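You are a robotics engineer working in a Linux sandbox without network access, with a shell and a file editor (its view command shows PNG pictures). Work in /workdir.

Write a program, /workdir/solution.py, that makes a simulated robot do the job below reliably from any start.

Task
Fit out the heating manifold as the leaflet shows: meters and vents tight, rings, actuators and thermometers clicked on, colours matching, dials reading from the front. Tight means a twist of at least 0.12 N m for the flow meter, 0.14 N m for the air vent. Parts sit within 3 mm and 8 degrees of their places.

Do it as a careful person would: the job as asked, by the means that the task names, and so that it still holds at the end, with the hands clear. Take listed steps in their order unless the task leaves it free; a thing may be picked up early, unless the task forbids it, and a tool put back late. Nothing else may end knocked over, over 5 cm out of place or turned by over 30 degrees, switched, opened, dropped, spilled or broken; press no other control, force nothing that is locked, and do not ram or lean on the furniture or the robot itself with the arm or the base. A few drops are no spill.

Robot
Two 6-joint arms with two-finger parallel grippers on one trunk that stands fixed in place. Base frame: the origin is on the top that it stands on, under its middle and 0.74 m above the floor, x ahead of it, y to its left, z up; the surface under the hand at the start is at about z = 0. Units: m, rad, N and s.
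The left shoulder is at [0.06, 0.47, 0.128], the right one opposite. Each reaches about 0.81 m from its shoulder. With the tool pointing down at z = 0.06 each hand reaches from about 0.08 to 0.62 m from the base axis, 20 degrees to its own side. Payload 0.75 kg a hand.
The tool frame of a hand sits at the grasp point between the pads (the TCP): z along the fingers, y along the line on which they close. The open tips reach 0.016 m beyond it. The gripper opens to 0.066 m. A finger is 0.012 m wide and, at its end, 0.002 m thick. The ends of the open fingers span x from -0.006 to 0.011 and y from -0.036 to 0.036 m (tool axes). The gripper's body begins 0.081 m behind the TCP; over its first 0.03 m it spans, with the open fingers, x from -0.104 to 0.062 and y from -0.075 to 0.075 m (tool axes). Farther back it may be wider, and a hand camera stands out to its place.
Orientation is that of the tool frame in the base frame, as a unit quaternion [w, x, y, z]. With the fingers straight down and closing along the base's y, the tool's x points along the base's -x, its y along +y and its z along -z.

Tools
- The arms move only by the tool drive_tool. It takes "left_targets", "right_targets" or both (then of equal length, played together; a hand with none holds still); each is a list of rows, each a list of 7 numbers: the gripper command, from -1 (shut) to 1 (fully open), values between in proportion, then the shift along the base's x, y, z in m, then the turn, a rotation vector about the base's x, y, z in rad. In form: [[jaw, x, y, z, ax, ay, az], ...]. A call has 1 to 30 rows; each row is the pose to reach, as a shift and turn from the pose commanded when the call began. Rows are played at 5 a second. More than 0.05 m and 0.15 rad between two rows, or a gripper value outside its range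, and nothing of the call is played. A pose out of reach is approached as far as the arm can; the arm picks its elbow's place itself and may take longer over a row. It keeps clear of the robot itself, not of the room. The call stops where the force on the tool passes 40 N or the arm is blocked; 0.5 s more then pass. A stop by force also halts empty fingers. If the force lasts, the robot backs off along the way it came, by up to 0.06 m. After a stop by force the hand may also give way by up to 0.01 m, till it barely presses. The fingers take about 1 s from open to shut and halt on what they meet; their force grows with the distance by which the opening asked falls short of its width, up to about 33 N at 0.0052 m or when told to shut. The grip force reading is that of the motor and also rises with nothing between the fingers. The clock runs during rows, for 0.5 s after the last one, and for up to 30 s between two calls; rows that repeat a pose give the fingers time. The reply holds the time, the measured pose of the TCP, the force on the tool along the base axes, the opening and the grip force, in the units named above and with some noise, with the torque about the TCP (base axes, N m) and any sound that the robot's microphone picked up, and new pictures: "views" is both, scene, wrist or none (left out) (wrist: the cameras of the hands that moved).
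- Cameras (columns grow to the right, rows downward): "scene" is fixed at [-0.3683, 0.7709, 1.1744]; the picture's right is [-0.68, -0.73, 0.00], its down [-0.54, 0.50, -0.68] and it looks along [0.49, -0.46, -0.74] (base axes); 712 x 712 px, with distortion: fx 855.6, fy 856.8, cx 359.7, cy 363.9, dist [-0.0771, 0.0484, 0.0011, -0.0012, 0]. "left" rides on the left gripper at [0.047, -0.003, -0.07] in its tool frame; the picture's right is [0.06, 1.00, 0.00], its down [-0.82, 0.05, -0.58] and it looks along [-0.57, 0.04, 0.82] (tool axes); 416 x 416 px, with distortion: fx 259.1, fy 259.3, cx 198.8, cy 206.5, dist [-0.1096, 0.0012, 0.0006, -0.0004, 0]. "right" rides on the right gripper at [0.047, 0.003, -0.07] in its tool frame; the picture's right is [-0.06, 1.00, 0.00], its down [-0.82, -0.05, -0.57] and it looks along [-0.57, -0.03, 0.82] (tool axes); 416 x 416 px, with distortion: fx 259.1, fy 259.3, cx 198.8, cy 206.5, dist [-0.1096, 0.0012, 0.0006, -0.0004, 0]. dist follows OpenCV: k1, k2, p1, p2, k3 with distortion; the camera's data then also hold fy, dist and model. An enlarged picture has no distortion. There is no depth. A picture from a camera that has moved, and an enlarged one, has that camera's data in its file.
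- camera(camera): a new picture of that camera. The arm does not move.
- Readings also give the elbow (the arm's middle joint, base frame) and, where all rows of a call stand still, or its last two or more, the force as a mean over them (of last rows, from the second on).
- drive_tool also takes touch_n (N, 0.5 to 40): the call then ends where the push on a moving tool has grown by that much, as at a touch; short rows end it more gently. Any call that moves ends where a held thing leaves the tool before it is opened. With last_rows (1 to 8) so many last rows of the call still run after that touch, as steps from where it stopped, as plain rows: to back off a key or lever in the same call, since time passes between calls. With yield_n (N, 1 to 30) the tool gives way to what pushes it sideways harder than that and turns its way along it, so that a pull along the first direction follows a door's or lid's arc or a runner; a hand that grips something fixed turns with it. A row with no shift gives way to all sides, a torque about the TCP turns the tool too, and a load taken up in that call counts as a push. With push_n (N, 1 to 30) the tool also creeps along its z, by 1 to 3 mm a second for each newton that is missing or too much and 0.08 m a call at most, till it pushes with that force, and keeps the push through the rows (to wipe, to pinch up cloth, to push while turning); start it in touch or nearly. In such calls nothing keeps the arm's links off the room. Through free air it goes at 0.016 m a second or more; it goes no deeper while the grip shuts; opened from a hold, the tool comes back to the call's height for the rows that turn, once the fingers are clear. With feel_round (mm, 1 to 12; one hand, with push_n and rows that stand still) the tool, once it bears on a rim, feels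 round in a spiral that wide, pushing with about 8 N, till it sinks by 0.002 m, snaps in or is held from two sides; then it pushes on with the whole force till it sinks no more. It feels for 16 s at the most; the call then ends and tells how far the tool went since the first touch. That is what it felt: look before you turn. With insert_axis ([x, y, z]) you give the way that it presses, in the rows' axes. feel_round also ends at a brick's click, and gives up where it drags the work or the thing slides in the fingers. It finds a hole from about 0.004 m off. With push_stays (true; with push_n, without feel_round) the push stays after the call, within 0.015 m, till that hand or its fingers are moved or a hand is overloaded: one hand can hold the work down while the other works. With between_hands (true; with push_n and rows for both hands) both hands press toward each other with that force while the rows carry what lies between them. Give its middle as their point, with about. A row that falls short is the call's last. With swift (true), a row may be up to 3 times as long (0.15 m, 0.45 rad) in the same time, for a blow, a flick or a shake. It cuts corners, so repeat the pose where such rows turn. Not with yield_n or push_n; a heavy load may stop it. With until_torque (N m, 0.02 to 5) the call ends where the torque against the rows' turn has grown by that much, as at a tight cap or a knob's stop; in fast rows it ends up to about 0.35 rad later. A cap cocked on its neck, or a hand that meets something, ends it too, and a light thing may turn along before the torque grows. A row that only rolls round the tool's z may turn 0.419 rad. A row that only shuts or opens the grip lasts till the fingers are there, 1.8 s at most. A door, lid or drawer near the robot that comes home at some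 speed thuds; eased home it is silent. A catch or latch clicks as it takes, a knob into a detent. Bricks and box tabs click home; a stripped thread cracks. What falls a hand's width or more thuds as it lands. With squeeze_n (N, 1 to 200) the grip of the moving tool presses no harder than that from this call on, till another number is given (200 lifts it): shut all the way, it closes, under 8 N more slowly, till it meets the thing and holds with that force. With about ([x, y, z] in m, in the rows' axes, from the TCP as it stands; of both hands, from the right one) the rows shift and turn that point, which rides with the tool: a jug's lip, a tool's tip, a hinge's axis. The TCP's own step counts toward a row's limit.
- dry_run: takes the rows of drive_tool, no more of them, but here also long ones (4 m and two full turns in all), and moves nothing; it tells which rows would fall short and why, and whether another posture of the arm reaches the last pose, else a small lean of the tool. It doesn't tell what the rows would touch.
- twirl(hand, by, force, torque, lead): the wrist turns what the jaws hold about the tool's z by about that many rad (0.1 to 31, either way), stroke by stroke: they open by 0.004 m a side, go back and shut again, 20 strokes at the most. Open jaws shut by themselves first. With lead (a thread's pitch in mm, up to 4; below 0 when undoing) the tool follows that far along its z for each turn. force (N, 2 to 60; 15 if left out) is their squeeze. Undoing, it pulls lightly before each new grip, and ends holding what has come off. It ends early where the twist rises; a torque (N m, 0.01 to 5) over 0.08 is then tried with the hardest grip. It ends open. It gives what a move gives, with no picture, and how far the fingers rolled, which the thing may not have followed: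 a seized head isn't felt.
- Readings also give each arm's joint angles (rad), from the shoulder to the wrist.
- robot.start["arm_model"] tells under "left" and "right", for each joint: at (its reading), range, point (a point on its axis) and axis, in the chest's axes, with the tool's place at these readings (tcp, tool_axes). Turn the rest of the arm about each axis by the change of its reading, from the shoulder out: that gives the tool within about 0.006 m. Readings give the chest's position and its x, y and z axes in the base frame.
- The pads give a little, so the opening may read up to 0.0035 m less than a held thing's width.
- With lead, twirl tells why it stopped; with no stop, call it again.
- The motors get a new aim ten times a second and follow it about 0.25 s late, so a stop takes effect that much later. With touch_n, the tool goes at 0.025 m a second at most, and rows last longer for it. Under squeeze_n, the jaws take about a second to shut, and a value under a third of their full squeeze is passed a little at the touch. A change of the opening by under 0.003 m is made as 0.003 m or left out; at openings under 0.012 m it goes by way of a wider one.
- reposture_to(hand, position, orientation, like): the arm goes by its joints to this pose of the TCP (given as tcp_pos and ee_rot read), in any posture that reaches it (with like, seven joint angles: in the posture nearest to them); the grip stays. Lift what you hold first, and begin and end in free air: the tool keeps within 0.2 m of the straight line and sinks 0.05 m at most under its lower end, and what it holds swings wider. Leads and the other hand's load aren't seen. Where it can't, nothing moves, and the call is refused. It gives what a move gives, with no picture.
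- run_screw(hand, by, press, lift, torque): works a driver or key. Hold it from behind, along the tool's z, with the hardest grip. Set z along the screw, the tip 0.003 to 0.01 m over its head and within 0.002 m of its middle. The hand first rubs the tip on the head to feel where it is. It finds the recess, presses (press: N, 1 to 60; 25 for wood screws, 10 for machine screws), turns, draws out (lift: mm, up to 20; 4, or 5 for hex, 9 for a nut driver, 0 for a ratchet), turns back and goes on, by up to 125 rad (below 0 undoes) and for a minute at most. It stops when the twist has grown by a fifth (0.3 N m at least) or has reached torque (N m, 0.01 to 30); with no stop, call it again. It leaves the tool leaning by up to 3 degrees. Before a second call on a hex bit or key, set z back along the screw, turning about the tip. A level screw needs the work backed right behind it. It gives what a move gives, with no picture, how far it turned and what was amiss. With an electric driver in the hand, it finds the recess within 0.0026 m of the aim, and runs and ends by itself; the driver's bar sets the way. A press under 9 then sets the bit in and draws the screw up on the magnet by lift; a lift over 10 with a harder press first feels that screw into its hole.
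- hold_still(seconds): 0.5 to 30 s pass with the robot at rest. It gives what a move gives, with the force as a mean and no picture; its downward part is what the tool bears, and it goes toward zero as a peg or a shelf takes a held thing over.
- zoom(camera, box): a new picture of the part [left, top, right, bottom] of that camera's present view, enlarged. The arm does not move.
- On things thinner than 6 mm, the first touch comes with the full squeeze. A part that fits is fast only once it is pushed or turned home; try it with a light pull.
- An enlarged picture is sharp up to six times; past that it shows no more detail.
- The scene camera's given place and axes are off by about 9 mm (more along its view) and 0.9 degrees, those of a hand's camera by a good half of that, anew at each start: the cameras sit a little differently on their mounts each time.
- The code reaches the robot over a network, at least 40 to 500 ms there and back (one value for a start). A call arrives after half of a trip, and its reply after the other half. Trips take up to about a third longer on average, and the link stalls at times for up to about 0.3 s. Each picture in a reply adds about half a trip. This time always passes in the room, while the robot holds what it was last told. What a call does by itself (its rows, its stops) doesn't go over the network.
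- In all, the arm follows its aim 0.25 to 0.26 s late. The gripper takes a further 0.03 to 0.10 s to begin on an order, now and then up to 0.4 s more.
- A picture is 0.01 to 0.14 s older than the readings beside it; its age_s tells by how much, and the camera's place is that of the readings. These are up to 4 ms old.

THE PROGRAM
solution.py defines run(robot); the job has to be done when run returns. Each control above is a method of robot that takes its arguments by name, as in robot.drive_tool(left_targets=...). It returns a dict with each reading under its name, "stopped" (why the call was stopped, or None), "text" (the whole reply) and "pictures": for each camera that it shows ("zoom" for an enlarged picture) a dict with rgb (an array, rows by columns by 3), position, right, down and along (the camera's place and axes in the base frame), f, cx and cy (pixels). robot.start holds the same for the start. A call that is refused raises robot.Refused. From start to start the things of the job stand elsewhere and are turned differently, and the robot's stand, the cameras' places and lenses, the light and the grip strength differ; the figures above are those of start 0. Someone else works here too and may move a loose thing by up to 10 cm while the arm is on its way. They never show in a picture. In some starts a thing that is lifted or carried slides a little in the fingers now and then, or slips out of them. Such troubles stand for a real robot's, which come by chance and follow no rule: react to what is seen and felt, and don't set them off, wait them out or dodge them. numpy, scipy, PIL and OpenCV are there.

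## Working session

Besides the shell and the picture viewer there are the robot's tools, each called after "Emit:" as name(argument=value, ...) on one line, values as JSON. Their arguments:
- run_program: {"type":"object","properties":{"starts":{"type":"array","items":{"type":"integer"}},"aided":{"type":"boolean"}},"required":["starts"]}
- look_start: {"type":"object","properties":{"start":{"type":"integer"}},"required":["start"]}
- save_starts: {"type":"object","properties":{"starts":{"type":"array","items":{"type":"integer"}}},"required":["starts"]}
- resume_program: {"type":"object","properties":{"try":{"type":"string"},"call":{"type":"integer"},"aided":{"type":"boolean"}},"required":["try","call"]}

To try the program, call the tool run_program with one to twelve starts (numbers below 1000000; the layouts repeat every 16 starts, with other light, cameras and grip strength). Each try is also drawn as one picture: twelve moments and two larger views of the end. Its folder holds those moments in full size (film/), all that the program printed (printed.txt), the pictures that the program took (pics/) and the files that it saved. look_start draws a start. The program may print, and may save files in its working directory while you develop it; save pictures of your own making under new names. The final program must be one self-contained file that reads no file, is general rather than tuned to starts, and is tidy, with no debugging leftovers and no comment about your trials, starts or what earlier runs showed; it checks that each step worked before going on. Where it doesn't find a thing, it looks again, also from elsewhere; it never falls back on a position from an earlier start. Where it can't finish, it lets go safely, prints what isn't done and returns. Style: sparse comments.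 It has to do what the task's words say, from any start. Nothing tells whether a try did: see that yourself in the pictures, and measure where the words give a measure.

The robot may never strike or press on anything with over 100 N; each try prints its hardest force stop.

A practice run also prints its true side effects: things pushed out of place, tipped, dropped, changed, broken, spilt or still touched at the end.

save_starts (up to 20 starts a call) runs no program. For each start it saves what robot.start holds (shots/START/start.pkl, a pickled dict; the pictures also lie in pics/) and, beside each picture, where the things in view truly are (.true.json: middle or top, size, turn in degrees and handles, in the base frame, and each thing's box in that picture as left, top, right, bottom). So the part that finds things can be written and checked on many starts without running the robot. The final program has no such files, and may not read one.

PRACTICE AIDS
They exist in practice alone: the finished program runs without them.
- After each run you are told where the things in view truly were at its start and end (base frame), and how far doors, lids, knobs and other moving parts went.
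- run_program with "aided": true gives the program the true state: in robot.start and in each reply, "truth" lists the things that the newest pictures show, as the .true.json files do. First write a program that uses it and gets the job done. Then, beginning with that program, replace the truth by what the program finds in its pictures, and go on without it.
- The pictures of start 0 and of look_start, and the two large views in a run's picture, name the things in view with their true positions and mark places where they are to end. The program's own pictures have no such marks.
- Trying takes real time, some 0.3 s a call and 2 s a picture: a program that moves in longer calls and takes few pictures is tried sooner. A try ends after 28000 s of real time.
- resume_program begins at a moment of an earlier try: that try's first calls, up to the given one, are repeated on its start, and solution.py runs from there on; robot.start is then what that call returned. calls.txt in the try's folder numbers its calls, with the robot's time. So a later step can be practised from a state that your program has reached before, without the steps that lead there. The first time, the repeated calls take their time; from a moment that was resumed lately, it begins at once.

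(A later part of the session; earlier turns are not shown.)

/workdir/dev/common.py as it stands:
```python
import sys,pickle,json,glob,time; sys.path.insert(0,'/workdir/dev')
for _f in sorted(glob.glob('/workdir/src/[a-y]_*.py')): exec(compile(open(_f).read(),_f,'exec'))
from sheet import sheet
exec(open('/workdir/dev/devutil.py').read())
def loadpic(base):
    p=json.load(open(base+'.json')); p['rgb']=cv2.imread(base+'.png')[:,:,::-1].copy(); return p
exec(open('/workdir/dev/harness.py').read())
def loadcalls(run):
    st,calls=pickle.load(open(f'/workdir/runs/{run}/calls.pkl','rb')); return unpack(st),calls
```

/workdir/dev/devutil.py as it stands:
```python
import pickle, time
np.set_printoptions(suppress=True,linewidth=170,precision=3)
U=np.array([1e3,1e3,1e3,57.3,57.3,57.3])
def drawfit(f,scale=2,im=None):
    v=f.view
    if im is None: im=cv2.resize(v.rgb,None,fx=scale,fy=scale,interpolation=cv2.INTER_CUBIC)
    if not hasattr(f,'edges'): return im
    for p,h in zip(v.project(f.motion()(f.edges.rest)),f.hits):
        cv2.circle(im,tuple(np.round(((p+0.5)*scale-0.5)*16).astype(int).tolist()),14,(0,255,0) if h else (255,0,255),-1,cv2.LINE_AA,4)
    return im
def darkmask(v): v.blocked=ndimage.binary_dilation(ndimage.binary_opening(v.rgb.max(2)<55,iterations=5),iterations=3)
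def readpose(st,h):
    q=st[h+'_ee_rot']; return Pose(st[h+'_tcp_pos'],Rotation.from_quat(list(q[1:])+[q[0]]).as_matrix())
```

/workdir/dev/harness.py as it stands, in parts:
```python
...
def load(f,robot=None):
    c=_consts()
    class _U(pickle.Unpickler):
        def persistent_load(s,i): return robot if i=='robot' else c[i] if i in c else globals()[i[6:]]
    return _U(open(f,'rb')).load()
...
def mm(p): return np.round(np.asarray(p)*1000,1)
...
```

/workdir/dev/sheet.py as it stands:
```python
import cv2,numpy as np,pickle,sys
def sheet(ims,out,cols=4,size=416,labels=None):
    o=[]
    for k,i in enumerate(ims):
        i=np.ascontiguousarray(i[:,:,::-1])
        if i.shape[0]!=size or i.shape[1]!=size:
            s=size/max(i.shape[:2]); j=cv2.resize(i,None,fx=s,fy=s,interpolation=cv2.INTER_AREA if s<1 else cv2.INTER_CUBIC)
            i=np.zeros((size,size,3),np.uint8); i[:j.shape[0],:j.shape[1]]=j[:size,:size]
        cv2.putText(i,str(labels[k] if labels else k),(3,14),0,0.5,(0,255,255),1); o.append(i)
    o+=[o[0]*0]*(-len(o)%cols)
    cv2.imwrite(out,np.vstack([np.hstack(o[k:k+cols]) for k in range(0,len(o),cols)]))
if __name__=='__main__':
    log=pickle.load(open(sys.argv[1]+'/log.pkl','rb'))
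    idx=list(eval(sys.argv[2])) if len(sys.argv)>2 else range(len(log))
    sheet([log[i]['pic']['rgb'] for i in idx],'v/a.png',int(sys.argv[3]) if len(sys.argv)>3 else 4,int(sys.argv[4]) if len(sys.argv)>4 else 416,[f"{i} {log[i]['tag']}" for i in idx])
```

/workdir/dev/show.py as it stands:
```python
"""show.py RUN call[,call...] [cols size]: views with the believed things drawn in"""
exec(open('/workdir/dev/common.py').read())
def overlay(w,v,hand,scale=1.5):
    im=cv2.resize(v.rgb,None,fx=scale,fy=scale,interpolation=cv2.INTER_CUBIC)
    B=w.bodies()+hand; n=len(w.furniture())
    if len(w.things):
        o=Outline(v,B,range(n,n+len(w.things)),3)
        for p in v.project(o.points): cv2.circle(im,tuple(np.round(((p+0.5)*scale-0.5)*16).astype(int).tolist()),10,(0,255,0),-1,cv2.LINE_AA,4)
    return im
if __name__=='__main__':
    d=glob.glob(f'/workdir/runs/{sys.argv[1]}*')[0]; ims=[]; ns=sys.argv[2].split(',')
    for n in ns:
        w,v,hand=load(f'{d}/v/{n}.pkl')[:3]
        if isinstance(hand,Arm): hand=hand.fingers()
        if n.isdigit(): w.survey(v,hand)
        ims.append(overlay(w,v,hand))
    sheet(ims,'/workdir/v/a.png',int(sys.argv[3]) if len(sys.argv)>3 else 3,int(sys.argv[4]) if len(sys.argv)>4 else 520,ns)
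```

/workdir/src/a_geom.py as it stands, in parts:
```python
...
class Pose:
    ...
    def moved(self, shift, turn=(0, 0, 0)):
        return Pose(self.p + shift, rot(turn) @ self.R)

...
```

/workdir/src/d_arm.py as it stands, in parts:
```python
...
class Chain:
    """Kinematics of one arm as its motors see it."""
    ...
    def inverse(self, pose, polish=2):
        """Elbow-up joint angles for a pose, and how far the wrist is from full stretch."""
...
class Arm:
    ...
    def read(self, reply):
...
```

```bash
cd /workdir; grep -n "=====\|MISHAP\|^.*done" runs/021_start11/log.txt | cut -c1-200 | head -40; sed -n '/===== flow meter for purple/,/===== flow meter for orange/p' runs/021_start11/log.txt | cut -c1-150
```

```text
48:[65 119s] ===== flow meter for purple real 116
72:[101 177s] MISHAP None w 23.8 R [353.4 -63.9  95.2] yaw 54 tilt 0 q [ 0.95  0.57  1.2  -0.05  1.41  0.07]
82:[122 208s] MISHAP None w 23.8 R [353.7 -64.   92.7] yaw 54 tilt 0 q [ 0.95  0.57  1.2  -0.06  1.4   0.07]
92:[143 238s] MISHAP None w 23.8 R [353.3 -64.5  92.5] yaw 55 tilt 1 q [ 0.95  0.58  1.2  -0.05  1.41  0.06]
102:[154 254s] MISHAP None w 23.5 R [352.4 -64.8  92. ] yaw 55 tilt 1 q [ 0.95  0.57  1.2  -0.06  1.41  0.07]
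112:[167 271s] MISHAP None w 24.1 R [353.2 -64.9  89.4] yaw 55 tilt 0 q [ 0.95  0.57  1.21 -0.06  1.39  0.06]
122:[180 290s] MISHAP None w 23.8 R [353.8 -63.1  90. ] yaw 55 tilt 0 q [ 0.95  0.57  1.21 -0.06  1.39  0.06]
132:[197 314s] MISHAP None w 24.1 R [354.1 -63.2  90.5] yaw 56 tilt 0 q [ 0.95  0.57  1.21 -0.06  1.39  0.05]
142:[213 335s] MISHAP None w 24.1 R [352.6 -64.7  92.2] yaw 55 tilt 0 q [ 0.95  0.57  1.2  -0.06  1.4   0.06]
145:[217 340s] ===== flow meter for orange real 307
168:[258 409s] MISHAP None w 23.8 R [352.6 -10.   97.2] yaw 58 tilt 0 q [ 1.01  0.77  0.84 -0.05  1.57  0.07]
178:[282 443s] MISHAP None w 23.8 R [352.  -10.9  96.5] yaw 58 tilt 1 q [ 1.01  0.77  0.84 -0.05  1.58  0.07]
188:[306 477s] MISHAP None w 23.8 R [352.6  -9.9  95.5] yaw 58 tilt 0 q [ 1.01  0.77  0.84 -0.05  1.57  0.07]
198:[317 492s] MISHAP None w 23.8 R [353.4  -8.6  89.9] yaw 58 tilt 0 q [ 1.01  0.78  0.85 -0.05  1.55  0.07]
208:[328 509s] MISHAP None w 24.1 R [352.8  -9.6  93.7] yaw 58 tilt 1 q [ 1.01  0.77  0.84 -0.05  1.57  0.06]
218:[342 528s] MISHAP None w 23.8 R [353.8  -7.8  93.9] yaw 58 tilt 0 q [ 1.01  0.77  0.85 -0.06  1.54  0.07]
228:[352 543s] MISHAP None w 24.1 R [353.1  -8.8  93.7] yaw 58 tilt 0 q [ 1.01  0.77  0.85 -0.06  1.55  0.06]
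238:[366 562s] MISHAP None w 24.1 R [353.1  -9.3  93.3] yaw 58 tilt 0 q [ 1.01  0.77  0.85 -0.06  1.55  0.06]
241:[370 568s] ===== flow meter for green real 505
291:[448 678s] done flow meter for green
292:[448 678s] ===== flow meter for yellow real 613
308:[473 730s] MISHAP ('the flow meter for yellow is not in its place',) w 37.5 L [335.3  85.  158.4] yaw 269 tilt 0 q [ 0.93  0.43  1.2   0.04  1.53 -0.65]
314:[480 742s] MISHAP ('the flow meter for yellow is not in its place',) w 34.4 L [352.1 102.  157.7] yaw 104 tilt 1 q [0.88 0.42 1.22 0.05 1.52 2.7 ]
320:[486 747s] MISHAP ('the flow meter for yellow is not in its place',) w 34.4 L [351.5 100.3 156.9] yaw 104 tilt 0 q [0.89 0.42 1.22 0.04 1.52 2.7 ]
326:[492 752s] MISHAP ('the flow meter for yellow is not in its place',) w 34.4 L [352.3 101.2 159.6] yaw 104 tilt 0 q [0.88 0.42 1.22 0.05 1.52 2.7 ]
332:[498 757s] MISHAP ('the flow meter for yellow is not in its place',) w 34.4 L [351.9 101.2 158.6] yaw 104 tilt 0 q [0.88 0.42 1.22 0.05 1.52 2.7 ]
338:[504 762s] MISHAP ('the flow meter for yellow is not in its place',) w 34.4 L [352.3 101.2 158.2] yaw 104 tilt 0 q [0.88 0.41 1.23 0.05 1.52 2.7 ]
344:[510 767s] MISHAP ('the flow meter for yellow is not in its place',) w 34.4 L [352.4 101.6 157.8] yaw 104 tilt 0 q [0.88 0.41 1.23 0.04 1.51 2.7 ]
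350:[516 772s] MISHAP ('the flow meter for yellow is not in its place',) w 34.4 L [351.7 101.6 157.4] yaw 103 tilt 0 q [0.88 0.41 1.23 0.05 1.51 2.69]
353:[519 775s] ===== air vent on the supply bar real 696
390:[571 854s] MISHAP ('the flow meter for yellow is not in its place',) w 27.2 R [ 354.2 -119.4  112.5] yaw 50 tilt 0 q [ 0.88  0.4   1.42 -0.05  1.36  0.07]
400:[583 870s] MISHAP ('the flow meter for yellow is not in its place',) w 26.9 R [ 353.2 -120.1  113.7] yaw 50 tilt 0 q [ 0.88  0.4   1.42 -0.06  1.36  0.08]
410:[594 885s] MISHAP ('the flow meter for yellow is not in its place',) w 26.9 R [ 353.1 -120.   111.7] yaw 50 tilt 0 q [ 0.88  0.4   1.42 -0.05  1.36  0.07]
420:[604 899s] MISHAP ('the flow meter for yellow is not in its place',) w 26.9 R [ 354.  -119.1  110.2] yaw 51 tilt 0 q [ 0.88  0.4   1.42 -0.05  1.36  0.07]
430:[627 931s] MISHAP ('the flow meter for yellow is not in its place',) w 27.2 R [ 352.9 -120.4  111.4] yaw 50 tilt 0 q [ 0.88  0.4   1.42 -0.06  1.35  0.07]
440:[637 945s] MISHAP ('the flow meter for yellow is not in its place',) w 27.4 R [ 353.5 -119.8  109.1] yaw 51 tilt 0 q [ 0.88  0.4   1.42 -0.05  1.35  0.06]
453:[656 974s] done air vent on the supply bar
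454:[656 974s] ===== air vent on the return bar real 878
492:[712 1059s] MISHAP ('the flow meter for yellow is not in its place',) w 27.4 R [ 268.8 -121.   114. ] yaw 60 tilt 3 q [ 1.02  0.25  1.63 -0.03  1.32  0.05]
502:[723 1075s] MISHAP ('the flow meter for yellow is not in its place',) w 27.2 R [ 269.  -120.2  112.2] yaw 60 tilt 3 q [ 1.02  0.26  1.63 -0.03  1.32  0.04]
[65 119s] ===== flow meter for purple real 116
[65 119s] -- fetch
[65 119s] choose flow meter@[346.4 310.6  18. ] tilt 0 L [346.6 310.7  49.9] yaw 30 tilt 11 q [ 0.6   0.05  2.16 -0.2   0.87  1.28]
[68 123s]    dial 0.0
[69 126s]    settle 0.4 of 2.0 in 0
[71 128s]    settle 0.6 of 0.9 in 1
[72 129s]    shut 23.2
[73 130s] -- deliver
[75 135s]    sight True 181/0.75 cam change [-1.  -0.1  0.  -0.   0.  -0. ] local [-0.4  0.   0. ]
[75 135s]    hold ['189/0.76', '208/0.86'] change [-0.   0.   0.2 -0.  -0.  -0. ] slant -11.8 w 23.5
[75 135s]    insert [353.9 -63.6  66. ] L [353.9 -63.7  97.6] yaw 300 tilt 12 q [1.05 0.91 0.56 0.04 1.48 0.01]
[82 143s]    settle 1.3 of 0.5 in 6
[84 146s]    bear 3 miss [ 0.   0.4 -0.4] F [-0.8  0.7  6.7] origin z 65.6
[85 148s]    bear 0 miss [-0.1  0.  -0. ] F [  8.  -13.7   4.8] origin z 65.6
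[89 151s]    sight True 157/0.78 cam change [ 0.3  0.1  0.2 -0.  -0.  -0. ] local [0.  0.1 0.2]
[89 151s]    site True 66.0 162/0.89
[89 151s] -- fasten
[94 167s]    sight True 449/0.89 cam change [ 0.1 -0.2  0.2  0.  -0.  -0. ] local [ 0.1 -0.1  0.1]
[94 167s]    site True 65.3 97/0.78
[97 172s]    settle 0.5 of 0.9 in 2
[98 173s]    shut 23.8
[99 175s]    bear 4 miss [0.1 0.4 0.9] F [-2.2 -2.5  8.7] 
[100 177s]    roll -5.3 twist 0.06 z 95.2 F [-2.  -3.7  6. ]
[101 177s] REFUSED drive_tool -7.264658682821539 is not a number from -6.98132 to 6.98132
[101 177s] MISHAP None w 23.8 R [353.4 -63.9  95.2] yaw 54 tilt 0 q [ 0.95  0.57  1.2  -0.05  1.41  0.07]
[107 183s]    bear 0 miss [ 0.6  0.5 -0.7] F [-1.9 -2.9  2.8] 
[111 187s] -- fasten
[116 200s]    sight True 432/0.89 cam change [ 0.1 -0.1  0.1  0.  -0.  -0. ] local [ 0.1 -0.1  0.1]
[116 200s]    site True 63.4 99/0.79
[118 203s]    settle 0.8 of 0.9 in 1
[119 205s]    shut 23.8
[120 206s]    bear 4 miss [ 0.1 -0.1  1.1] F [-0.1  0.2  7.8] 
[121 208s]    roll -5.3 twist 0.07 z 92.7 F [1.4 0.2 6.8]
[122 208s] REFUSED drive_tool -7.266939511722827 is not a number from -6.98132 to 6.98132
[122 208s] MISHAP None w 23.8 R [353.7 -64.   92.7] yaw 54 tilt 0 q [ 0.95  0.57  1.2  -0.06  1.4   0.07]
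[128 214s]    bear 0 miss [-0.1  0.2 -1. ] F [0.4 2.5 3.5] 
[132 218s] -- fasten
[137 230s]    sight True 433/0.88 cam change [-0.2 -0.2  0.1  0.  -0.  -0. ] local [-0.1 -0.2  0.2]
[137 230s]    site True 61.9 82/0.69
[139 234s]    settle 0.8 of 0.9 in 1
[140 235s]    shut 23.8
[141 236s]    bear 0 miss [ 0.   0.  -0.1] F [-0.2 -1.  -1.6] 
[142 238s]    roll -5.3 twist 0.09 z 92.5 F [ 1.1  1.5 -0.3]
[143 238s] REFUSED drive_tool -7.264162078588406 is not a number from -6.98132 to 6.98132
[143 238s] MISHAP None w 23.8 R [353.3 -64.5  92.5] yaw 55 tilt 1 q [ 0.95  0.58  1.2  -0.05  1.41  0.06]
[144 238s] REFUSED drive_tool row 1 steps farther than a row can; nothing moved
[144 238s] -- fasten
[148 245s]    sight True 449/0.90 cam change [ 0.1 -0.  -0.1  0.   0.  -0. ] local [-0.  -0.2  0.1]
[148 245s]    site True 61.5 86/0.72
[150 249s]    settle 0.8 of 0.9 in 1
[151 251s]    shut 23.5
[152 252s]    bear 0 miss [ 0.   0.  -0.1] F [-2.7 -3.7 -3.4] 
[153 254s]    roll -5.3 twist 0.14 z 92.0 F [-1.2 -1.4 -2.2]
[154 254s] REFUSED drive_tool -7.2719515442524365 is not a number from -6.98132 to 6.98132
[154 254s] MISHAP None w 23.5 R [352.4 -64.8  92. ] yaw 55 tilt 1 q [ 0.95  0.57  1.2  -0.06  1.41  0.07]
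[155 254s] REFUSED drive_tool row 1 steps farther than a row can; nothing moved
[155 254s] -- fasten
[159 261s]    sight True 434/0.86 cam change [ 0.1 -0.   0.   0.  -0.  -0. ] local [ 0.1 -0.2  0.1]
[159 261s]    site True 60.1 69/0.64
[163 267s]    settle 0.6 of 0.9 in 3
[164 268s]    shut 23.8
[165 269s]    bear 0 miss [0. 0. 0.] F [2.1 3.  0.6] 
[166 271s]    roll -5.3 twist 0.36 z 89.4 F [ 0.1 -0.2 -0.6]
[167 271s] REFUSED drive_tool row 1 steps farther than a row can; nothing moved
[167 271s] MISHAP None w 24.1 R [353.2 -64.9  89.4] yaw 55 tilt 0 q [ 0.95  0.57  1.21 -0.06  1.39  0.06]
[168 272s]    bear 0 miss [-0.1  0.   0. ] F [ 0.9 -0.3 -0.6] 
[171 276s] -- fasten
[175 283s]    sight True 415/0.86 cam change [-0.1  0.1  0.2  0.   0.  -0. ] local [ 0.  -0.   0.2]
[175 283s]    site True 59.5 77/0.68
[176 286s]    settle 0.8 of 0.9 in 0
[177 287s]    shut 23.8
[178 288s]    bear 0 miss [-0.   0.1  0. ] F [-2.5 -2.1 -1.5] 
[179 290s]    roll -5.3 twist 0.34 z 90.0 F [ 2.4  1.9 -1.6]
[180 290s] REFUSED drive_tool row 1 steps farther than a row can; nothing moved
[180 290s] MISHAP None w 23.8 R [353.8 -63.1  90. ] yaw 55 tilt 0 q [ 0.95  0.57  1.21 -0.06  1.39  0.06]
[181 292s]    bear 0 miss [0. 0. 0.] F [ 0.2 -0.5 -1.8] 
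[184 295s] -- fasten
[188 302s]    sight True 411/0.86 cam change [ 0.1  0.  -0.1  0.   0.   0. ] local [0.1 0.  0. ]
[188 302s]    site True 59.7 94/0.76
[193 309s]    settle 2.0 of 0.9 in 4
[194 310s]    shut 23.8
[195 312s]    bear 0 miss [-0.1  0.1  0.1] F [-2.9 -3.9 -4.7] 
[196 314s]    roll -5.3 twist 0.4 z 90.5 F [ 3.   4.2 -0.3]
[197 314s] REFUSED drive_tool row 1 steps farther than a row can; nothing moved
[197 314s] MISHAP None w 24.1 R [354.1 -63.2  90.5] yaw 56 tilt 0 q [ 0.95  0.57  1.21 -0.06  1.39  0.05]
[198 315s]    bear 0 miss [0.  0.1 0. ] F [ 5.4  6.4 -1.2] 
[201 318s] -- fasten
[205 325s]    sight True 406/0.86 cam change [-0.2 -0.1 -0.   0.   0.  -0. ] local [-0.1 -0.   0. ]
[205 325s]    site True 59.8 96/0.78
[209 331s]    settle 0.6 of 0.9 in 3
[210 332s]    shut 23.5
[211 333s]    bear 0 miss [0. 0. 0.] F [-4.6 -6.8 -4.9] 
[212 335s]    roll -5.3 twist 0.36 z 92.2 F [3.6 2.5 1.2]
[213 335s] REFUSED drive_tool row 1 steps farther than a row can; nothing moved
[213 335s] MISHAP None w 24.1 R [352.6 -64.7  92.2] yaw 55 tilt 0 q [ 0.95  0.57  1.2  -0.06  1.4   0.06]
[214 336s]    bear 0 miss [0.1 0.1 0. ] F [ 4.2  4.1 -0.9] 
[217 340s] NOT DONE flow meter for purple
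[217 340s] ===== flow meter for orange real 307
```

```bash
cd /workdir; sed -n '241,315p' runs/021_start11/log.txt | cut -c1-150; sed -n '/===== flow meter for green/,/===== flow meter for yellow/p' runs/021_start0/log.txt | cut -c1-190 | head -70
```

```text
[370 568s] ===== flow meter for green real 505
[370 568s] -- fetch
[370 568s] choose flow meter@[363.5 415.5  18. ] tilt 0 L [366.8 412.2  48.5] yaw 315 tilt 11 q [ 0.24  0.15  2.02 -0.07  1.15 -0.48]
[374 580s]    settle 0.9 of 2.0 in 0
[377 584s]    settle 0.7 of 0.9 in 2
[378 585s]    shut 23.5
[379 586s] -- deliver
[382 590s]    sight True 273/0.90 cam change [ 0.  -0.1  0.2  0.   0.   0. ] local [ 0.  -0.1  0.2]
[382 590s]    hold ['154/0.65', '191/0.79'] change [ 0.2  0.  -0.2  0.  -0.  -0. ] slant 11.2 w 23.5
[382 590s]    insert [353.3  46.3  66. ] L [353.3  40.3  95.6] yaw 270 tilt 11 q [ 0.99  0.8   0.78 -0.06  1.74 -0.58]
[389 599s]    settle 0.7 of 0.5 in 6
[391 601s]    bear 3 miss [0.2 1.3 0.4] F [-4.2  6.6  3.5] origin z 66.4
[392 602s]    bear 0 miss [ 0. -0.  0.] F [  6.7 -10.7   3.5] origin z 66.4
[396 605s]    sight True 424/0.93 cam change [-0.  -0.1  0.2  0.   0.   0. ] local [-0.  -0.1  0.3]
[396 605s]    site True 65.1 58/0.92
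[396 605s] -- fasten
[400 614s]    sight True 441/0.93 cam change [ 0.1  0.  -0.4  0.  -0.   0. ] local [ 0.1 -0.1 -0.2]
[400 614s]    site True 66.4 92/0.77
[405 621s]    settle 2.3 of 0.9 in 4
[406 623s]    shut 23.8
[407 624s]    bear 4 miss [-0.  -0.1  0.8] F [ 1.4 -2.3  8.3] 
[408 626s]    roll 0.0 twist 0.05 z 95.0 F [ 3.5 -5.3  6.6]
[409 628s]    roll -2.7 twist 0.05 z 93.9 F [ 1.3 -3.5  6.8]
[410 630s]    bear 0 miss [-0.1 -0.1  0. ] F [ 0.8 -1.6  0. ] 
[414 634s]    sight True 306/0.79 cam change [ 0.   0.   0.1  0.  -0.   0. ] local [ 0.1 -0.  -0.1]
[414 634s]    site True 64.6 174/0.70
[415 636s]    settle 0.7 of 0.9 in 0
[416 637s]    shut 23.8
[417 638s]    bear 4 miss [-0.   0.1  1. ] F [ 2.  -1.6  8.9] 
[418 640s]    roll -0.0 twist 0.09 z 97.2 F [ 0.4  0.2 11. ]
[419 642s]    roll -2.7 twist 0.09 z 96.2 F [-3.3  4.4  4.3]
[420 644s]    bear 0 miss [-0.   0.1  0. ] F [ 6.4 -9.3  3. ] 
[424 648s]    sight True 327/0.82 cam change [-0.1 -0.  -0.   0.  -0.   0. ] local [ 0.   0.  -0.1]
[424 648s]    site True 62.9 180/0.80
[429 654s]    settle 0.9 of 0.9 in 4
[430 655s]    shut 23.8
[431 656s]    bear 4 miss [0.1 0.  0.9] F [0.5 0.1 8. ] 
[432 658s]    roll 0.0 twist 0.08 z 95.8 F [ 0.6 -0.5 11.1]
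[433 660s]    roll -2.7 twist 0.06 z 94.8 F [-1.3  1.6  5.5]
[434 662s]    bear 0 miss [-0.  -0.1  0.1] F [-2.   3.1 -3. ] 
[438 666s]    sight True 323/0.80 cam change [ 0.  -0.1  0.   0.  -0.   0. ] local [ 0.  -0.  -0.1]
[438 666s]    site True 61.0 167/0.76
[439 668s]    settle 0.2 of 0.9 in 0
[440 669s]    shut 23.8
[441 670s]    bear 0 miss [0. 0. 0.] F [ 2.  -3.1 -0.9] 
[442 672s]    roll -0.0 twist 0.23 z 92.1 F [ 1.5 -1.2 -3.2]
[443 674s]    roll -2.7 twist 0.29 z 92.0 F [-1.   1.3 -1.9]
[444 675s]    bear 0 miss [ 0. -0.  0.] F [ 3.6 -3.2 -1.2] 
[448 678s]    sight True 430/0.92 cam change [-0.  -0.1  0.   0.  -0.  -0. ] local [ 0.  -0.1 -0.1]
[448 678s]    site True 60.1 90/0.73
[448 678s] done flow meter for green
[448 678s] ===== flow meter for yellow real 613
[448 678s] -- fetch
[448 678s] choose flow meter@[372.2 467.1  18.1] tilt 0 L [374.7 467.1  48.6] yaw 0 tilt 0 q [0.   0.06 2.14 0.05 0.96 0.01]
[452 690s]    settle 0.2 of 2.0 in 0
[453 691s]    settle 0.8 of 0.9 in 0
[454 693s]    shut 23.5
[455 694s] -- deliver
[458 698s]    sight True 218/0.84 cam change [-0.2  0.3  0.   0.  -0.  -0. ] local [-0.2  0.2  0. ]
[458 698s]    hold ['174/0.70', '195/0.79'] change [-0.2 -0.2 -0.  -0.   0.   0. ] slant 0.2 w 23.5
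[458 698s]    insert [353.  101.3  66. ] L [353.2  98.6  94.7] yaw 270 tilt 0 q [ 0.88  0.46  1.36  0.04  1.33 -0.68]
[465 707s]    settle 1.2 of 0.5 in 6
[467 709s]    bear 3 miss [0.8 0.4 2.4] F [-0.5  2.3  7.8] origin z 68.3
[468 726s]    feel origin [353.4 102.   64.9]
[469 727s]    bear 0 miss [-0.1 -0.1 -0. ] F [ 0.6  5.8 -4.1] origin z 64.9
[473 730s]    sight True 431/0.89 cam change [ 0.  -0.1  0.3  0.   0.  -0. ] local [-0.2  0.1  0.3]
[473 730s]    site False None 23/0.18
[473 730s] MISHAP ('the flow meter for yellow is not in its place',) w 37.5 L [335.3  85.  158.4] yaw 269 tilt 0 q [ 0.93  0.43  1.2   0.04  1.53 -0.6
[474 732s]    bear 0 miss [-0.4  0.1  0.3] F [ 0.9 -2.   0.1] 
[476 734s] -- fetch
[476 734s] -- fasten
[480 742s]    sight True 354/0.87 cam change [ 0.3 -0.1 -0.5  0.  -0.  -0. ] local [ 0.1 -0.  -0.2]
[480 742s]    site False None 18/0.18
[480 742s] MISHAP ('the flow meter for yellow is not in its place',) w 34.4 L [352.1 102.  157.7] yaw 104 tilt 1 q [0.88 0.42 1.22 0.05 1.52 2.7 ]
[481 744s]    bear 0 miss [ 0.6  0.5 -0.2] F [-2.9  2.8 -2.3] 
[311 610s] ===== flow meter for green real 547
[311 610s] -- fetch
[311 610s] choose flow meter@[372.3 491.8  18.1] tilt 0 L [373.6 494.   48.6] yaw 60 tilt 0 q [-0.14 -0.04  2.26 -0.01  0.88  0.9 ]
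[315 622s]    settle 0.7 of 2.0 in 0
[317 625s]    settle 0.5 of 0.9 in 1
[318 626s]    shut 23.5
[319 628s] -- deliver
[323 636s]    sight True 292/0.83 cam change [ 0.1  0.2 -0.2  0.   0.  -0. ] local [ 0.   0.2 -0.2]
[323 636s]    hold ['110/0.71', '128/0.78'] change [-0.   0.1 -2.9 -0.5 -2.7  0. ] slant 2.9 w 23.5
[323 636s]    insert [373.5  74.7  66. ] L [371.6  71.2  93. ] yaw 240 tilt 3 q [ 0.95  0.49  1.33 -0.05  1.32 -1.15]
[328 645s]    settle 0.4 of 0.5 in 4
[330 648s]    bear 3 miss [1.  1.  2.3] F [ 2.2 -0.9 10.9] origin z 68.4
[331 665s]    feel origin [374.6  74.7  66.2]
[332 666s]    bear 0 miss [-0.2  0.4  0.1] F [  9.4 -10.4  -2.5] origin z 66.3
[336 670s]    sight True 434/0.87 cam change [-0.1 -0.1  0.3 -0.   0.   0. ] local [-0.1  0.1  0. ]
[336 670s]    site False None 13/0.12
[336 670s] MISHAP ('the flow meter for green is not in its place',) w 36.7 L [359.8  78.8 161. ] yaw 238 tilt 2 q [ 0.95  0.4   1.24 -0.03  1.49 -1.18]
[337 673s]    bear 0 miss [ 0.9 -0.5  0.5] F [ 5.  -6.   0.8] 
[339 676s] -- fetch
[339 676s] -- fasten
[343 685s]    sight True 418/0.89 cam change [-0.  -0.2 -0.1 -0.   0.   0. ] local [-0.1 -0.1 -0.1]
[343 685s]    site False None 27/0.25
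[343 685s] MISHAP ('the flow meter for green is not in its place',) w 33.8 L [373.4  74.6 158.5] yaw 101 tilt 0 q [ 0.93  0.42  1.2  -0.01  1.48  2.68]
[344 688s]    bear 0 miss [-0.5  0.7 -0.6] F [-2.5  3.4 -2.7] 
[346 691s] -- fetch
[346 691s] -- fasten
[349 693s]    sight True 425/0.90 cam change [-0.   0.1 -0.  -0.  -0.   0. ] local [-0.1 -0.  -0.1]
[349 693s]    site False None 13/0.10
[349 693s] MISHAP ('the flow meter for green is not in its place',) w 33.8 L [373.4  76.2 158.9] yaw 101 tilt 1 q [ 0.93  0.42  1.21 -0.01  1.48  2.68]
[350 696s]    bear 0 miss [-0.7  0.5 -0.8] F [-2.5  3.4 -1.6] 
[352 699s] -- fetch
[352 699s] -- fasten
[355 701s]    sight True 421/0.90 cam change [ 0.1 -0.   0.1  0.   0.   0. ] local [-0. -0. -0.]
[355 701s]    site False None 17/0.13
[355 701s] MISHAP ('the flow meter for green is not in its place',) w 33.8 L [372.7  74.8 159.6] yaw 101 tilt 0 q [ 0.93  0.42  1.21 -0.01  1.48  2.67]
[356 704s]    bear 0 miss [ 1.2  0.4 -0.6] F [-0.8  0.  -0.4] 
[358 707s] -- fetch
[358 707s] -- fasten
[361 709s]    sight True 430/0.92 cam change [0.1 0.1 0.1 0.  0.  0. ] local [0.1 0.  0. ]
[361 709s]    site False None 15/0.12
[361 709s] MISHAP ('the flow meter for green is not in its place',) w 33.8 L [372.7  75.4 158.3] yaw 101 tilt 1 q [ 0.93  0.42  1.21 -0.01  1.48  2.68]
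[362 712s]    bear 0 miss [-0.1  0.4 -0.5] F [-0.8  0.  -0.9] 
[364 715s] -- fetch
[364 715s] -- fasten
[367 717s]    sight True 424/0.89 cam change [ 0.  -0.  -0.1  0.   0.   0. ] local [ 0.1  0.  -0. ]
[367 717s]    site False None 32/0.28
[367 717s] MISHAP ('the flow meter for green is not in its place',) w 33.8 L [372.8  75.2 158.1] yaw 101 tilt 0 q [ 0.93  0.42  1.21 -0.01  1.48  2.67]
[368 720s]    bear 0 miss [-0.3  1.  -0.6] F [-2.4  3.9 -3.2] 
[370 723s] -- fetch
[370 723s] -- fasten
[373 725s]    sight True 427/0.90 cam change [-0.1  0.1  0.1  0.  -0.   0. ] local [-0.   0.1  0. ]
[373 725s]    site False None 25/0.24
[373 725s] MISHAP ('the flow meter for green is not in its place',) w 33.8 L [373.2  75.2 159.1] yaw 101 tilt 0 q [ 0.93  0.42  1.21 -0.01  1.48  2.68]
[374 728s]    bear 0 miss [-0.5  1.  -0.3] F [-2.9  3.3 -2.8] 
[376 731s] -- fetch
[376 731s] -- fasten
[379 733s]    sight True 423/0.90 cam change [ 0.1 -0.2 -0.1  0.   0.   0. ] local [ 0.1 -0.1 -0.1]
[379 733s]    site False None 14/0.15
[379 733s] MISHAP ('the flow meter for green is not in its place',) w 33.8 L [372.   74.9 158.8] yaw 101 tilt 1 q [ 0.93  0.42  1.2  -0.01  1.49  2.68]
[380 736s]    bear 0 miss [ 1.3 -0.8 -0.6] F [ 0.7 -0.8 -1.4] 
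[382 739s] NOT DONE flow meter for green
[382 739s] ===== flow meter for yellow real 661
```

```bash
cd /workdir; export OMP_NUM_THREADS=1 OPENBLAS_NUM_THREADS=1; python - <<'E'
exec(open('/workdir/dev/show.py').read().split("if __name__")[0])
ims=[];lab=[]
for run,ns in (('021_start11',('382','458','473')),('021_start0',('323','336','343'))):
    for n in ns:
        w,v,hand=load(f'/workdir/runs/{run}/v/{n}.pkl')[:3]; ims.append(overlay(w,v,hand,2)); lab.append(n)
sheet(ims,'/workdir/v/a.png',3,620,lab)
st,calls=loadcalls('021_start11')
for n,name,kw,r in calls:
    if 459<=n<=471: print(n,name,{k:(np.round(np.array(v)[-1]*1000,1).tolist(),len(v)) if 'targets' in k else v for k,v in kw.items()},mm(r['left_tcp_pos']),r['left_ft_force'],r['left_gripper_width'],r['text'][:300] if n==468 else '')
E
```

```text
459 drive_tool {'left_targets': ([-1000.0, 4.5, 2.7, -14.7, -1.6, 1.6, 15.9], 3)} [354.7  97.9 100.4] [-0.8, 0.1, 1.9] 0.0235 
460 drive_tool {'left_targets': ([-1000.0, -1.3, -5.1, 4.9, -3.9, -8.9, -12.1], 2)} [355.   97.8 100.6] [-5.8, 7.8, -1.8] 0.0235 
461 drive_tool {'left_targets': ([-1000.0, -2.2, 1.7, 7.2, -11.0, -9.0, -1.0], 2)} [354.5  96.9 100.7] [4.9, -5.3, -0.3] 0.0235 
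462 drive_tool {'left_targets': ([-1000.0, 3.0, 3.3, 0.8, -0.4, -0.3, 9.2], 2)} [354.5  98.4 102.2] [4.7, -5.8, -1.0] 0.0235 
463 drive_tool {'left_targets': ([-1000.0, -3.4, -3.0, -10.9, 15.1, 12.4, -9.4], 2)} [353.8  98.2 100.8] [2.2, -2.2, 1.4] 0.0235 
464 drive_tool {'left_targets': ([-1000.0, 3.0, -3.7, 4.5, -12.8, -10.3, -0.0], 2)} [354.1  96.6 101.8] [-5.6, 8.0, -2.5] 0.0235 
465 drive_tool {'left_targets': ([-1000.0, 3.6, 2.9, -0.0, 0.3, 0.6, 24.9], 2)} [354.8  96.4 102.1] [-6.3, 7.5, -1.7] 0.0235 
466 drive_tool {'left_targets': ([-1000.0, -2.7, 3.4, -10.9, 11.0, 12.6, -14.9], 4)} [355.4  97.5  97.7] [0.3, -1.2, 6.5] 0.0235 
467 drive_tool {'left_targets': ([-1000.0, -3.1, -0.8, -3.7, 9.5, 3.9, -2.2], 2)} [355.3  97.8  97.4] [-0.5, 2.3, 7.8] 0.0235 
468 drive_tool {'left_targets': ([-1000.0, 0.0, 0.0, 0.0, 0.0, 0.0, 0.0], 5), 'push_n': 6, 'feel_round': 3.5, 'insert_axis': [0, 0, -1]} [354.3  98.1  93.7] [0.2, 5.2, 4.8] 0.0235 t: 725.9
left_tcp_pos: [0.3543, 0.0981, 0.0937]
left_ee_rot: [-0.004, 0.69, 0.724, -0.009]
left_ft_force: [0.2, 5.2, 4.8]
left_mean force: [0.26, 0.06, 8.13]
left_ft_torque: [-0.23, -0.24, 0.07]
left_gripper_width: 0.0235
left_finger_force: 33.0
left_joint angles: [0.894, 0.456, 0.0, 1.377, 0.019, 1
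469 drive_tool {'left_targets': ([-1000.0, 1.8, -2.2, 10.4, -19.7, -15.9, 0.0], 3)} [354.2  98.   93.7] [0.6, 5.8, -4.1] 0.0235 
470 drive_tool {'left_targets': ([121.2, 0.0, 0.0, 0.0, 0.0, 0.0, 0.0], 1)} [347.4  93.1  94.4] [2.4, -0.7, 0.1] 0.0378 
471 drive_tool {'left_targets': ([121.2, -8.3, -5.0, 73.3, -16.0, 0.7, -35.2], 7)} [335.7  84.8 156.7] [1.2, 0.7, -5.1] 0.0375 
```

View /workdir/v/a.png

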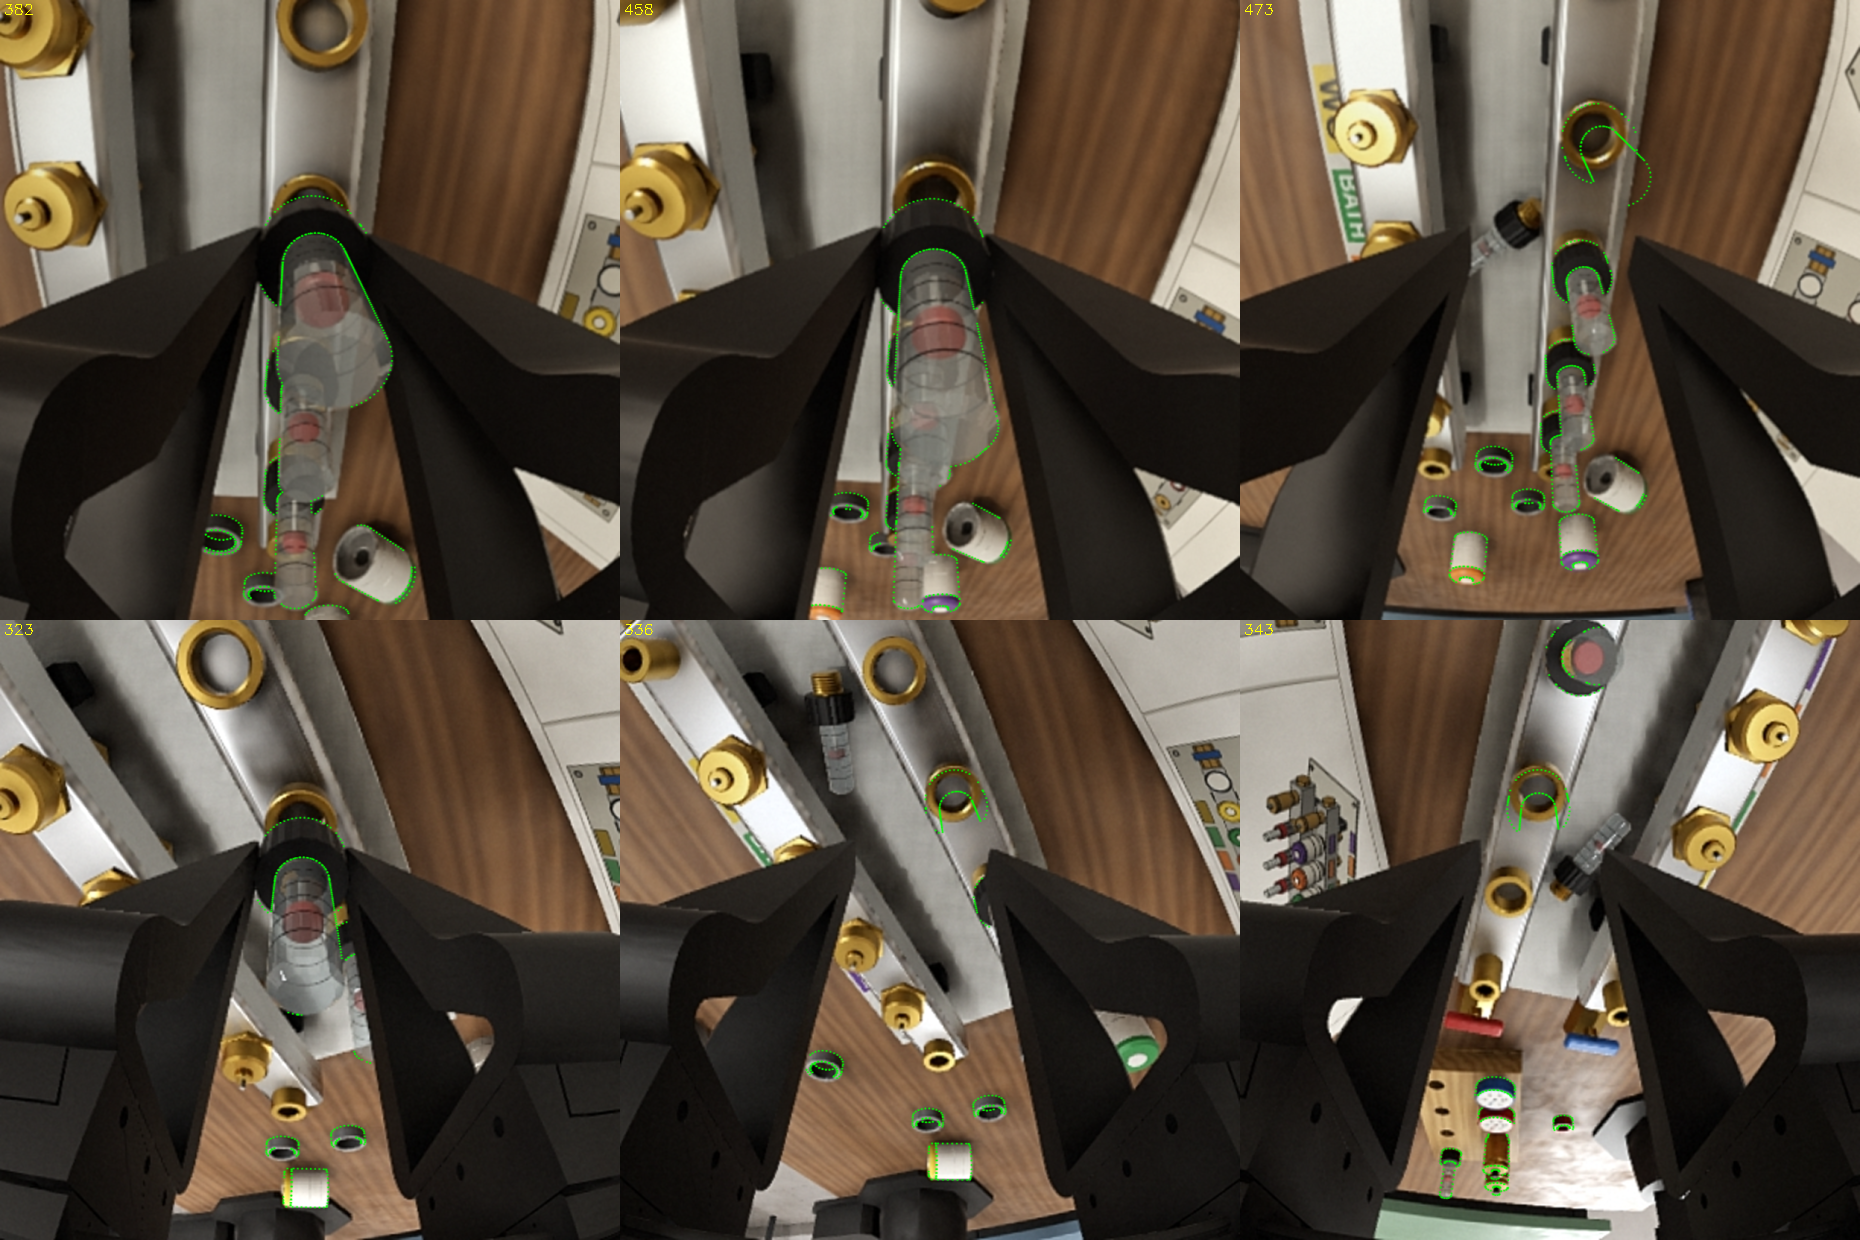

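```bash
cd /workdir; export OMP_NUM_THREADS=1 OPENBLAS_NUM_THREADS=1; cat > dev/aims.py <<'E'
exec(open('/workdir/dev/common.py').read())
def aims(run,name):
    """(call, joint aims of every row, measured joints, reply, kw) with the command integrated from each anchor"""
    st,calls=loadcalls(run); ch=Chain(st['arm_model'][name],st['chest position']); cmd=None; out=[]
    for n,f,kw,r in calls:
        if isinstance(r,tuple): continue
        if f=='reposture_to' and kw['hand']==name:
            w,x,y,z=kw['orientation']; cmd=Pose(kw['position'],Rotation.from_quat([x,y,z,w]).as_matrix())
        if f=='drive_tool' and name+'_targets' in kw and cmd is not None:
            if r['stopped'] or 'feel_round' in kw: cmd=None; continue
            P=[cmd.moved(np.array(row[1:4]),row[4:]) for row in kw[name+'_targets']]; cmd=P[-1]
            out.append((n,np.array([ch.inverse(p)[0] for p in P]),ch.inverse(readpose(r,name))[0],r,kw))
    return ch,out
E
python - <<'E'
exec(open('/workdir/dev/aims.py').read())
ch,A=aims('021_start11','left')
prev=None
for n,a,q,r,kw in A:
    if prev is not None and (76<=n<=84 or 383<=n<=391 or 459<=n<=467 or 401<=n<=405):
        print(n,'daim',((a[-1]-prev[0])*1e3).round(1),'dq',((q-prev[1])*1e3).round(1),'e',((a[-1]-q)*1e3).round(1))
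    prev=a[-1],q
E
grep -h "bear 3" runs/021*/log.txt
```

```text
76 daim [ -9.9 -49.9 101.   -8.1 -65.9  14.8] dq [ -5.6  -3.   52.9  -3.4 -43.3   6.6] e [ -3.  -38.1 -12.2  -5.3   4.1   7.7]
77 daim [ 12.4 -11.1  13.3  -3.2  -8.7  -0. ] dq [  3.8 -12.3  17.3  -2.7  -8.6   3.4] e [  5.7 -37.  -16.1  -5.8   4.    4.3]
78 daim [ -0.   25.4 -15.6   0.   -0.8  -0. ] dq [ 1.9 -2.   3.5 -2.6 -9.6  0.7] e [  3.8  -9.5 -35.3  -3.2  12.8   3.6]
79 daim [-10.1   3.3  -7.7   5.1  11.6   0.1] dq [-1.5 -0.3 -6.8  0.6 11.5 -1.1] e [ -4.8  -6.  -36.2   1.3  12.9   4.8]
80 daim [ 0.   3.1  0.3  1.5 -4.4  0. ] dq [-0.3  1.3 -2.5 -0.1  1.4  0.8] e [ -4.6  -4.2 -33.4   2.9   7.2   4.1]
81 daim [ 0.   1.2 17.2  1.6 -4.3 -0. ] dq [ 0.7  5.   0.4 -1.8 -4.3  0.4] e [ -5.2  -7.9 -16.6   6.4   7.3   3.6]
82 daim [ -0.6 -27.2  -0.5   3.5   1.1   0.1] dq [-0.1  2.3 -6.5  3.8 11.1  3. ] e [ -5.7 -37.4 -10.7   6.   -2.7   0.7]
83 daim [ -0.5 -13.2  45.2  -1.  -39.4 -18. ] dq [ -1.9 -10.8  32.5   5.9 -33.4 -12.9] e [ -4.3 -39.8   2.1  -0.9  -8.7  -4.3]
84 daim [ 5.4 30.6  7.6 -3.6  0.3  9.9] dq [-0.1  6.9 -4.7 -2.8  8.7 -0. ] e [  1.2 -16.1  14.4  -1.7 -17.    5.6]
383 daim [ -9.8  -1.   59.3  -3.  -52.8  13. ] dq [ -4.   -3.3  59.4  -4.4 -50.9   7.2] e [ -4.6 -38.6  18.8   0.6 -13.7  11.1]
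384 daim [11.6 -1.1  5.6 -0.  -5.7  0. ] dq [ -0.3  -1.8  17.6   2.6 -16.    6.7] e [  7.4 -37.8   6.9  -2.1  -3.4   4.4]
385 daim [  3.5  23.8 -24.   -3.6  11.9   0. ] dq [  6.7   4.8 -19.6  -3.2  15.9   2.6] e [  4.1 -18.8   2.5  -2.5  -7.5   1.9]
386 daim [-11.6 -27.   19.6  -0.   -7.2  -0.1] dq [-1.1 -2.8  4.2 -4.1 -0.4 -0.1] e [ -6.4 -43.1  17.9   1.6 -14.2   1.8]
387 daim [-2.1 -1.2  3.5  7.9 -5.2 -0.1] dq [ -4.5  -0.5  11.4   9.  -15.2  -1.3] e [ -4.  -43.8  10.    0.5  -4.2   3.1]
388 daim [ 10.8  -0.7 -20.6  -7.1  12.    0. ] dq [ 3.8 -3.5 -7.9 -7.8 11.3  2.3] e [  3.  -41.   -2.7   1.1  -3.5   0.8]
389 daim [-9.9 25.7  0.7  6.6 -0.4 -0. ] dq [-2.8  2.8 -4.   6.1  1.9  0.5] e [ -4.1 -18.    2.1   1.7  -5.8   0.2]
390 daim [  7.1  -1.9  38.   -5.  -26.5 -13.1] dq [  0.6  -3.6  31.8  -4.2 -25.7  -9.5] e [  2.5 -16.4   8.3   0.8  -6.6  -3.4]
391 daim [-0.9  8.  -5.6  4.5 -0.8 10. ] dq [-0.1 -0.5  0.6 -0.  -0.1 -0.1] e [ 1.7 -7.9  2.1  5.3 -7.2  6.7]
401 daim [   6.5   34.5  181.9   -5.6 -196.3    2.3] dq [  -0.8    9.5  174.8    0.1 -192.6    2.2] e [  3.4 -12.7  11.5  -2.7 -11.6   6.7]
402 daim [ 5.5  0.1 10.1  0.  -6.3  0. ] dq [  3.2  -0.4  23.   -0.3 -16.4   3.9] e [  5.6 -12.2  -1.4  -2.4  -1.5   2.8]
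403 daim [ -9.3   0.7 -26.   -0.   12.1  -0. ] dq [  0.6   1.7 -21.8  -2.1  20.6   0.2] e [ -4.2 -13.1  -5.7  -0.3 -10.1   2.6]
404 daim [ -1.5 -23.6  21.9   0.  -12.4   0. ] dq [-2.3 -0.6  3.7  0.5 -9.4  1.7] e [ -3.4 -36.1  12.5  -0.8 -13.1   0.9]
405 daim [9.3 0.1 5.3 0.  0.  0. ] dq [  3.5  -0.7  16.6  -0.8 -11.7   3. ] e [  2.4 -35.3   1.2   0.   -1.4  -2.1]
459 daim [-12.   12.8  29.4   2.7 -42.5   1.5] dq [ -5.1  12.6  32.4   2.2 -47.   -1.8] e [-4.9 -4.7 -8.4  1.9  4.1  1.6]
460 daim [ 10.7   1.6 -19.4  -4.6   9.2  -0. ] dq [ 1.1  5.2 -9.3 -3.5 10.4 -0.7] e [  4.8  -8.4 -18.5   0.8   2.9   2.3]
461 daim [  1.3 -24.8  15.7  -0.   -5.2   0. ] dq [ 2.1 -0.2 -0.1 -0.2 -1.8  2.1] e [  3.9 -33.   -2.7   1.   -0.5   0.2]
462 daim [-9.3 -3.5  3.   0.   0.  -0. ] dq [-2.  -5.3  3.5 -0.1  1.8 -1.9] e [ -3.3 -31.2  -3.2   1.   -2.3   2.1]
463 daim [ 9.6 22.7  0.3  0.  -3.5 -0. ] dq [ 1.4  0.2  4.5  0.1 -4.7  1.2] e [ 4.8 -8.7 -7.4  1.  -1.   0.9]
464 daim [ -0.    1.7 -18.2  -0.    0.1   0. ] dq [ 1.   1.3 -5.5  1.6  0.1 -3.5] e [  3.8  -8.3 -20.   -0.7  -1.1   4.4]
465 daim [-9.6  0.  -0.  -0.   0.  15.3] dq [ 0.   0.4 -1.7 -2.2 -0.7 14.7] e [ -5.8  -8.7 -18.3   1.5  -0.4   5. ]
466 daim [ -1.3   5.3  28.8   3.  -16.8 -17.5] dq [ -4.9   1.7  12.5   6.2 -14.5  -8.4] e [-2.2 -5.1 -2.  -1.7 -2.7 -4.2]
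467 daim [ 7.3  5.3  3.9 -3.   0.3  5.8] dq [-0.2 -0.8  2.3  0.  -1.5 -0.3] e [ 5.3  0.9 -0.4 -4.7 -0.8  2. ]
[83 179s]    bear 3 miss [ 0.5 -0.3 -0. ] F [-2.7  6.2  0.6] origin z 66.0
[215 420s]    bear 3 miss [0.7 0.3 2.6] F [ 3.  -3.   9.5] origin z 68.6
[330 648s]    bear 3 miss [1.  1.  2.3] F [ 2.2 -0.9 10.9] origin z 68.4
[402 776s]    bear 3 miss [0.4 1.1 0.3] F [ 0.9 -1.2  9.6] origin z 66.3
[703 1335s]    bear 3 miss [-0.1  1.3 -0.5] F [-7.6 14.8  2.6] origin z 63.5
[848 1592s]    bear 3 miss [ 0.3  0.2 -0.2] F [ 4.2 -9.5  8.2] origin z 63.8
[84 146s]    bear 3 miss [ 0.   0.4 -0.4] F [-0.8  0.7  6.7] origin z 65.6
[240 376s]    bear 3 miss [ 0.5  0.6 -0.8] F [ 1.9 -3.6  6.4] origin z 65.2
[391 601s]    bear 3 miss [0.2 1.3 0.4] F [-4.2  6.6  3.5] origin z 66.4
[467 709s]    bear 3 miss [0.8 0.4 2.4] F [-0.5  2.3  7.8] origin z 68.3
[558 837s]    bear 3 miss [-0.4 -0.7  1.4] F [1.  0.4 7.6] origin z 65.4
[696 1038s]    bear 3 miss [-0.5  0.2  0.8] F [-1.2  0.3  6.4] origin z 64.8
```

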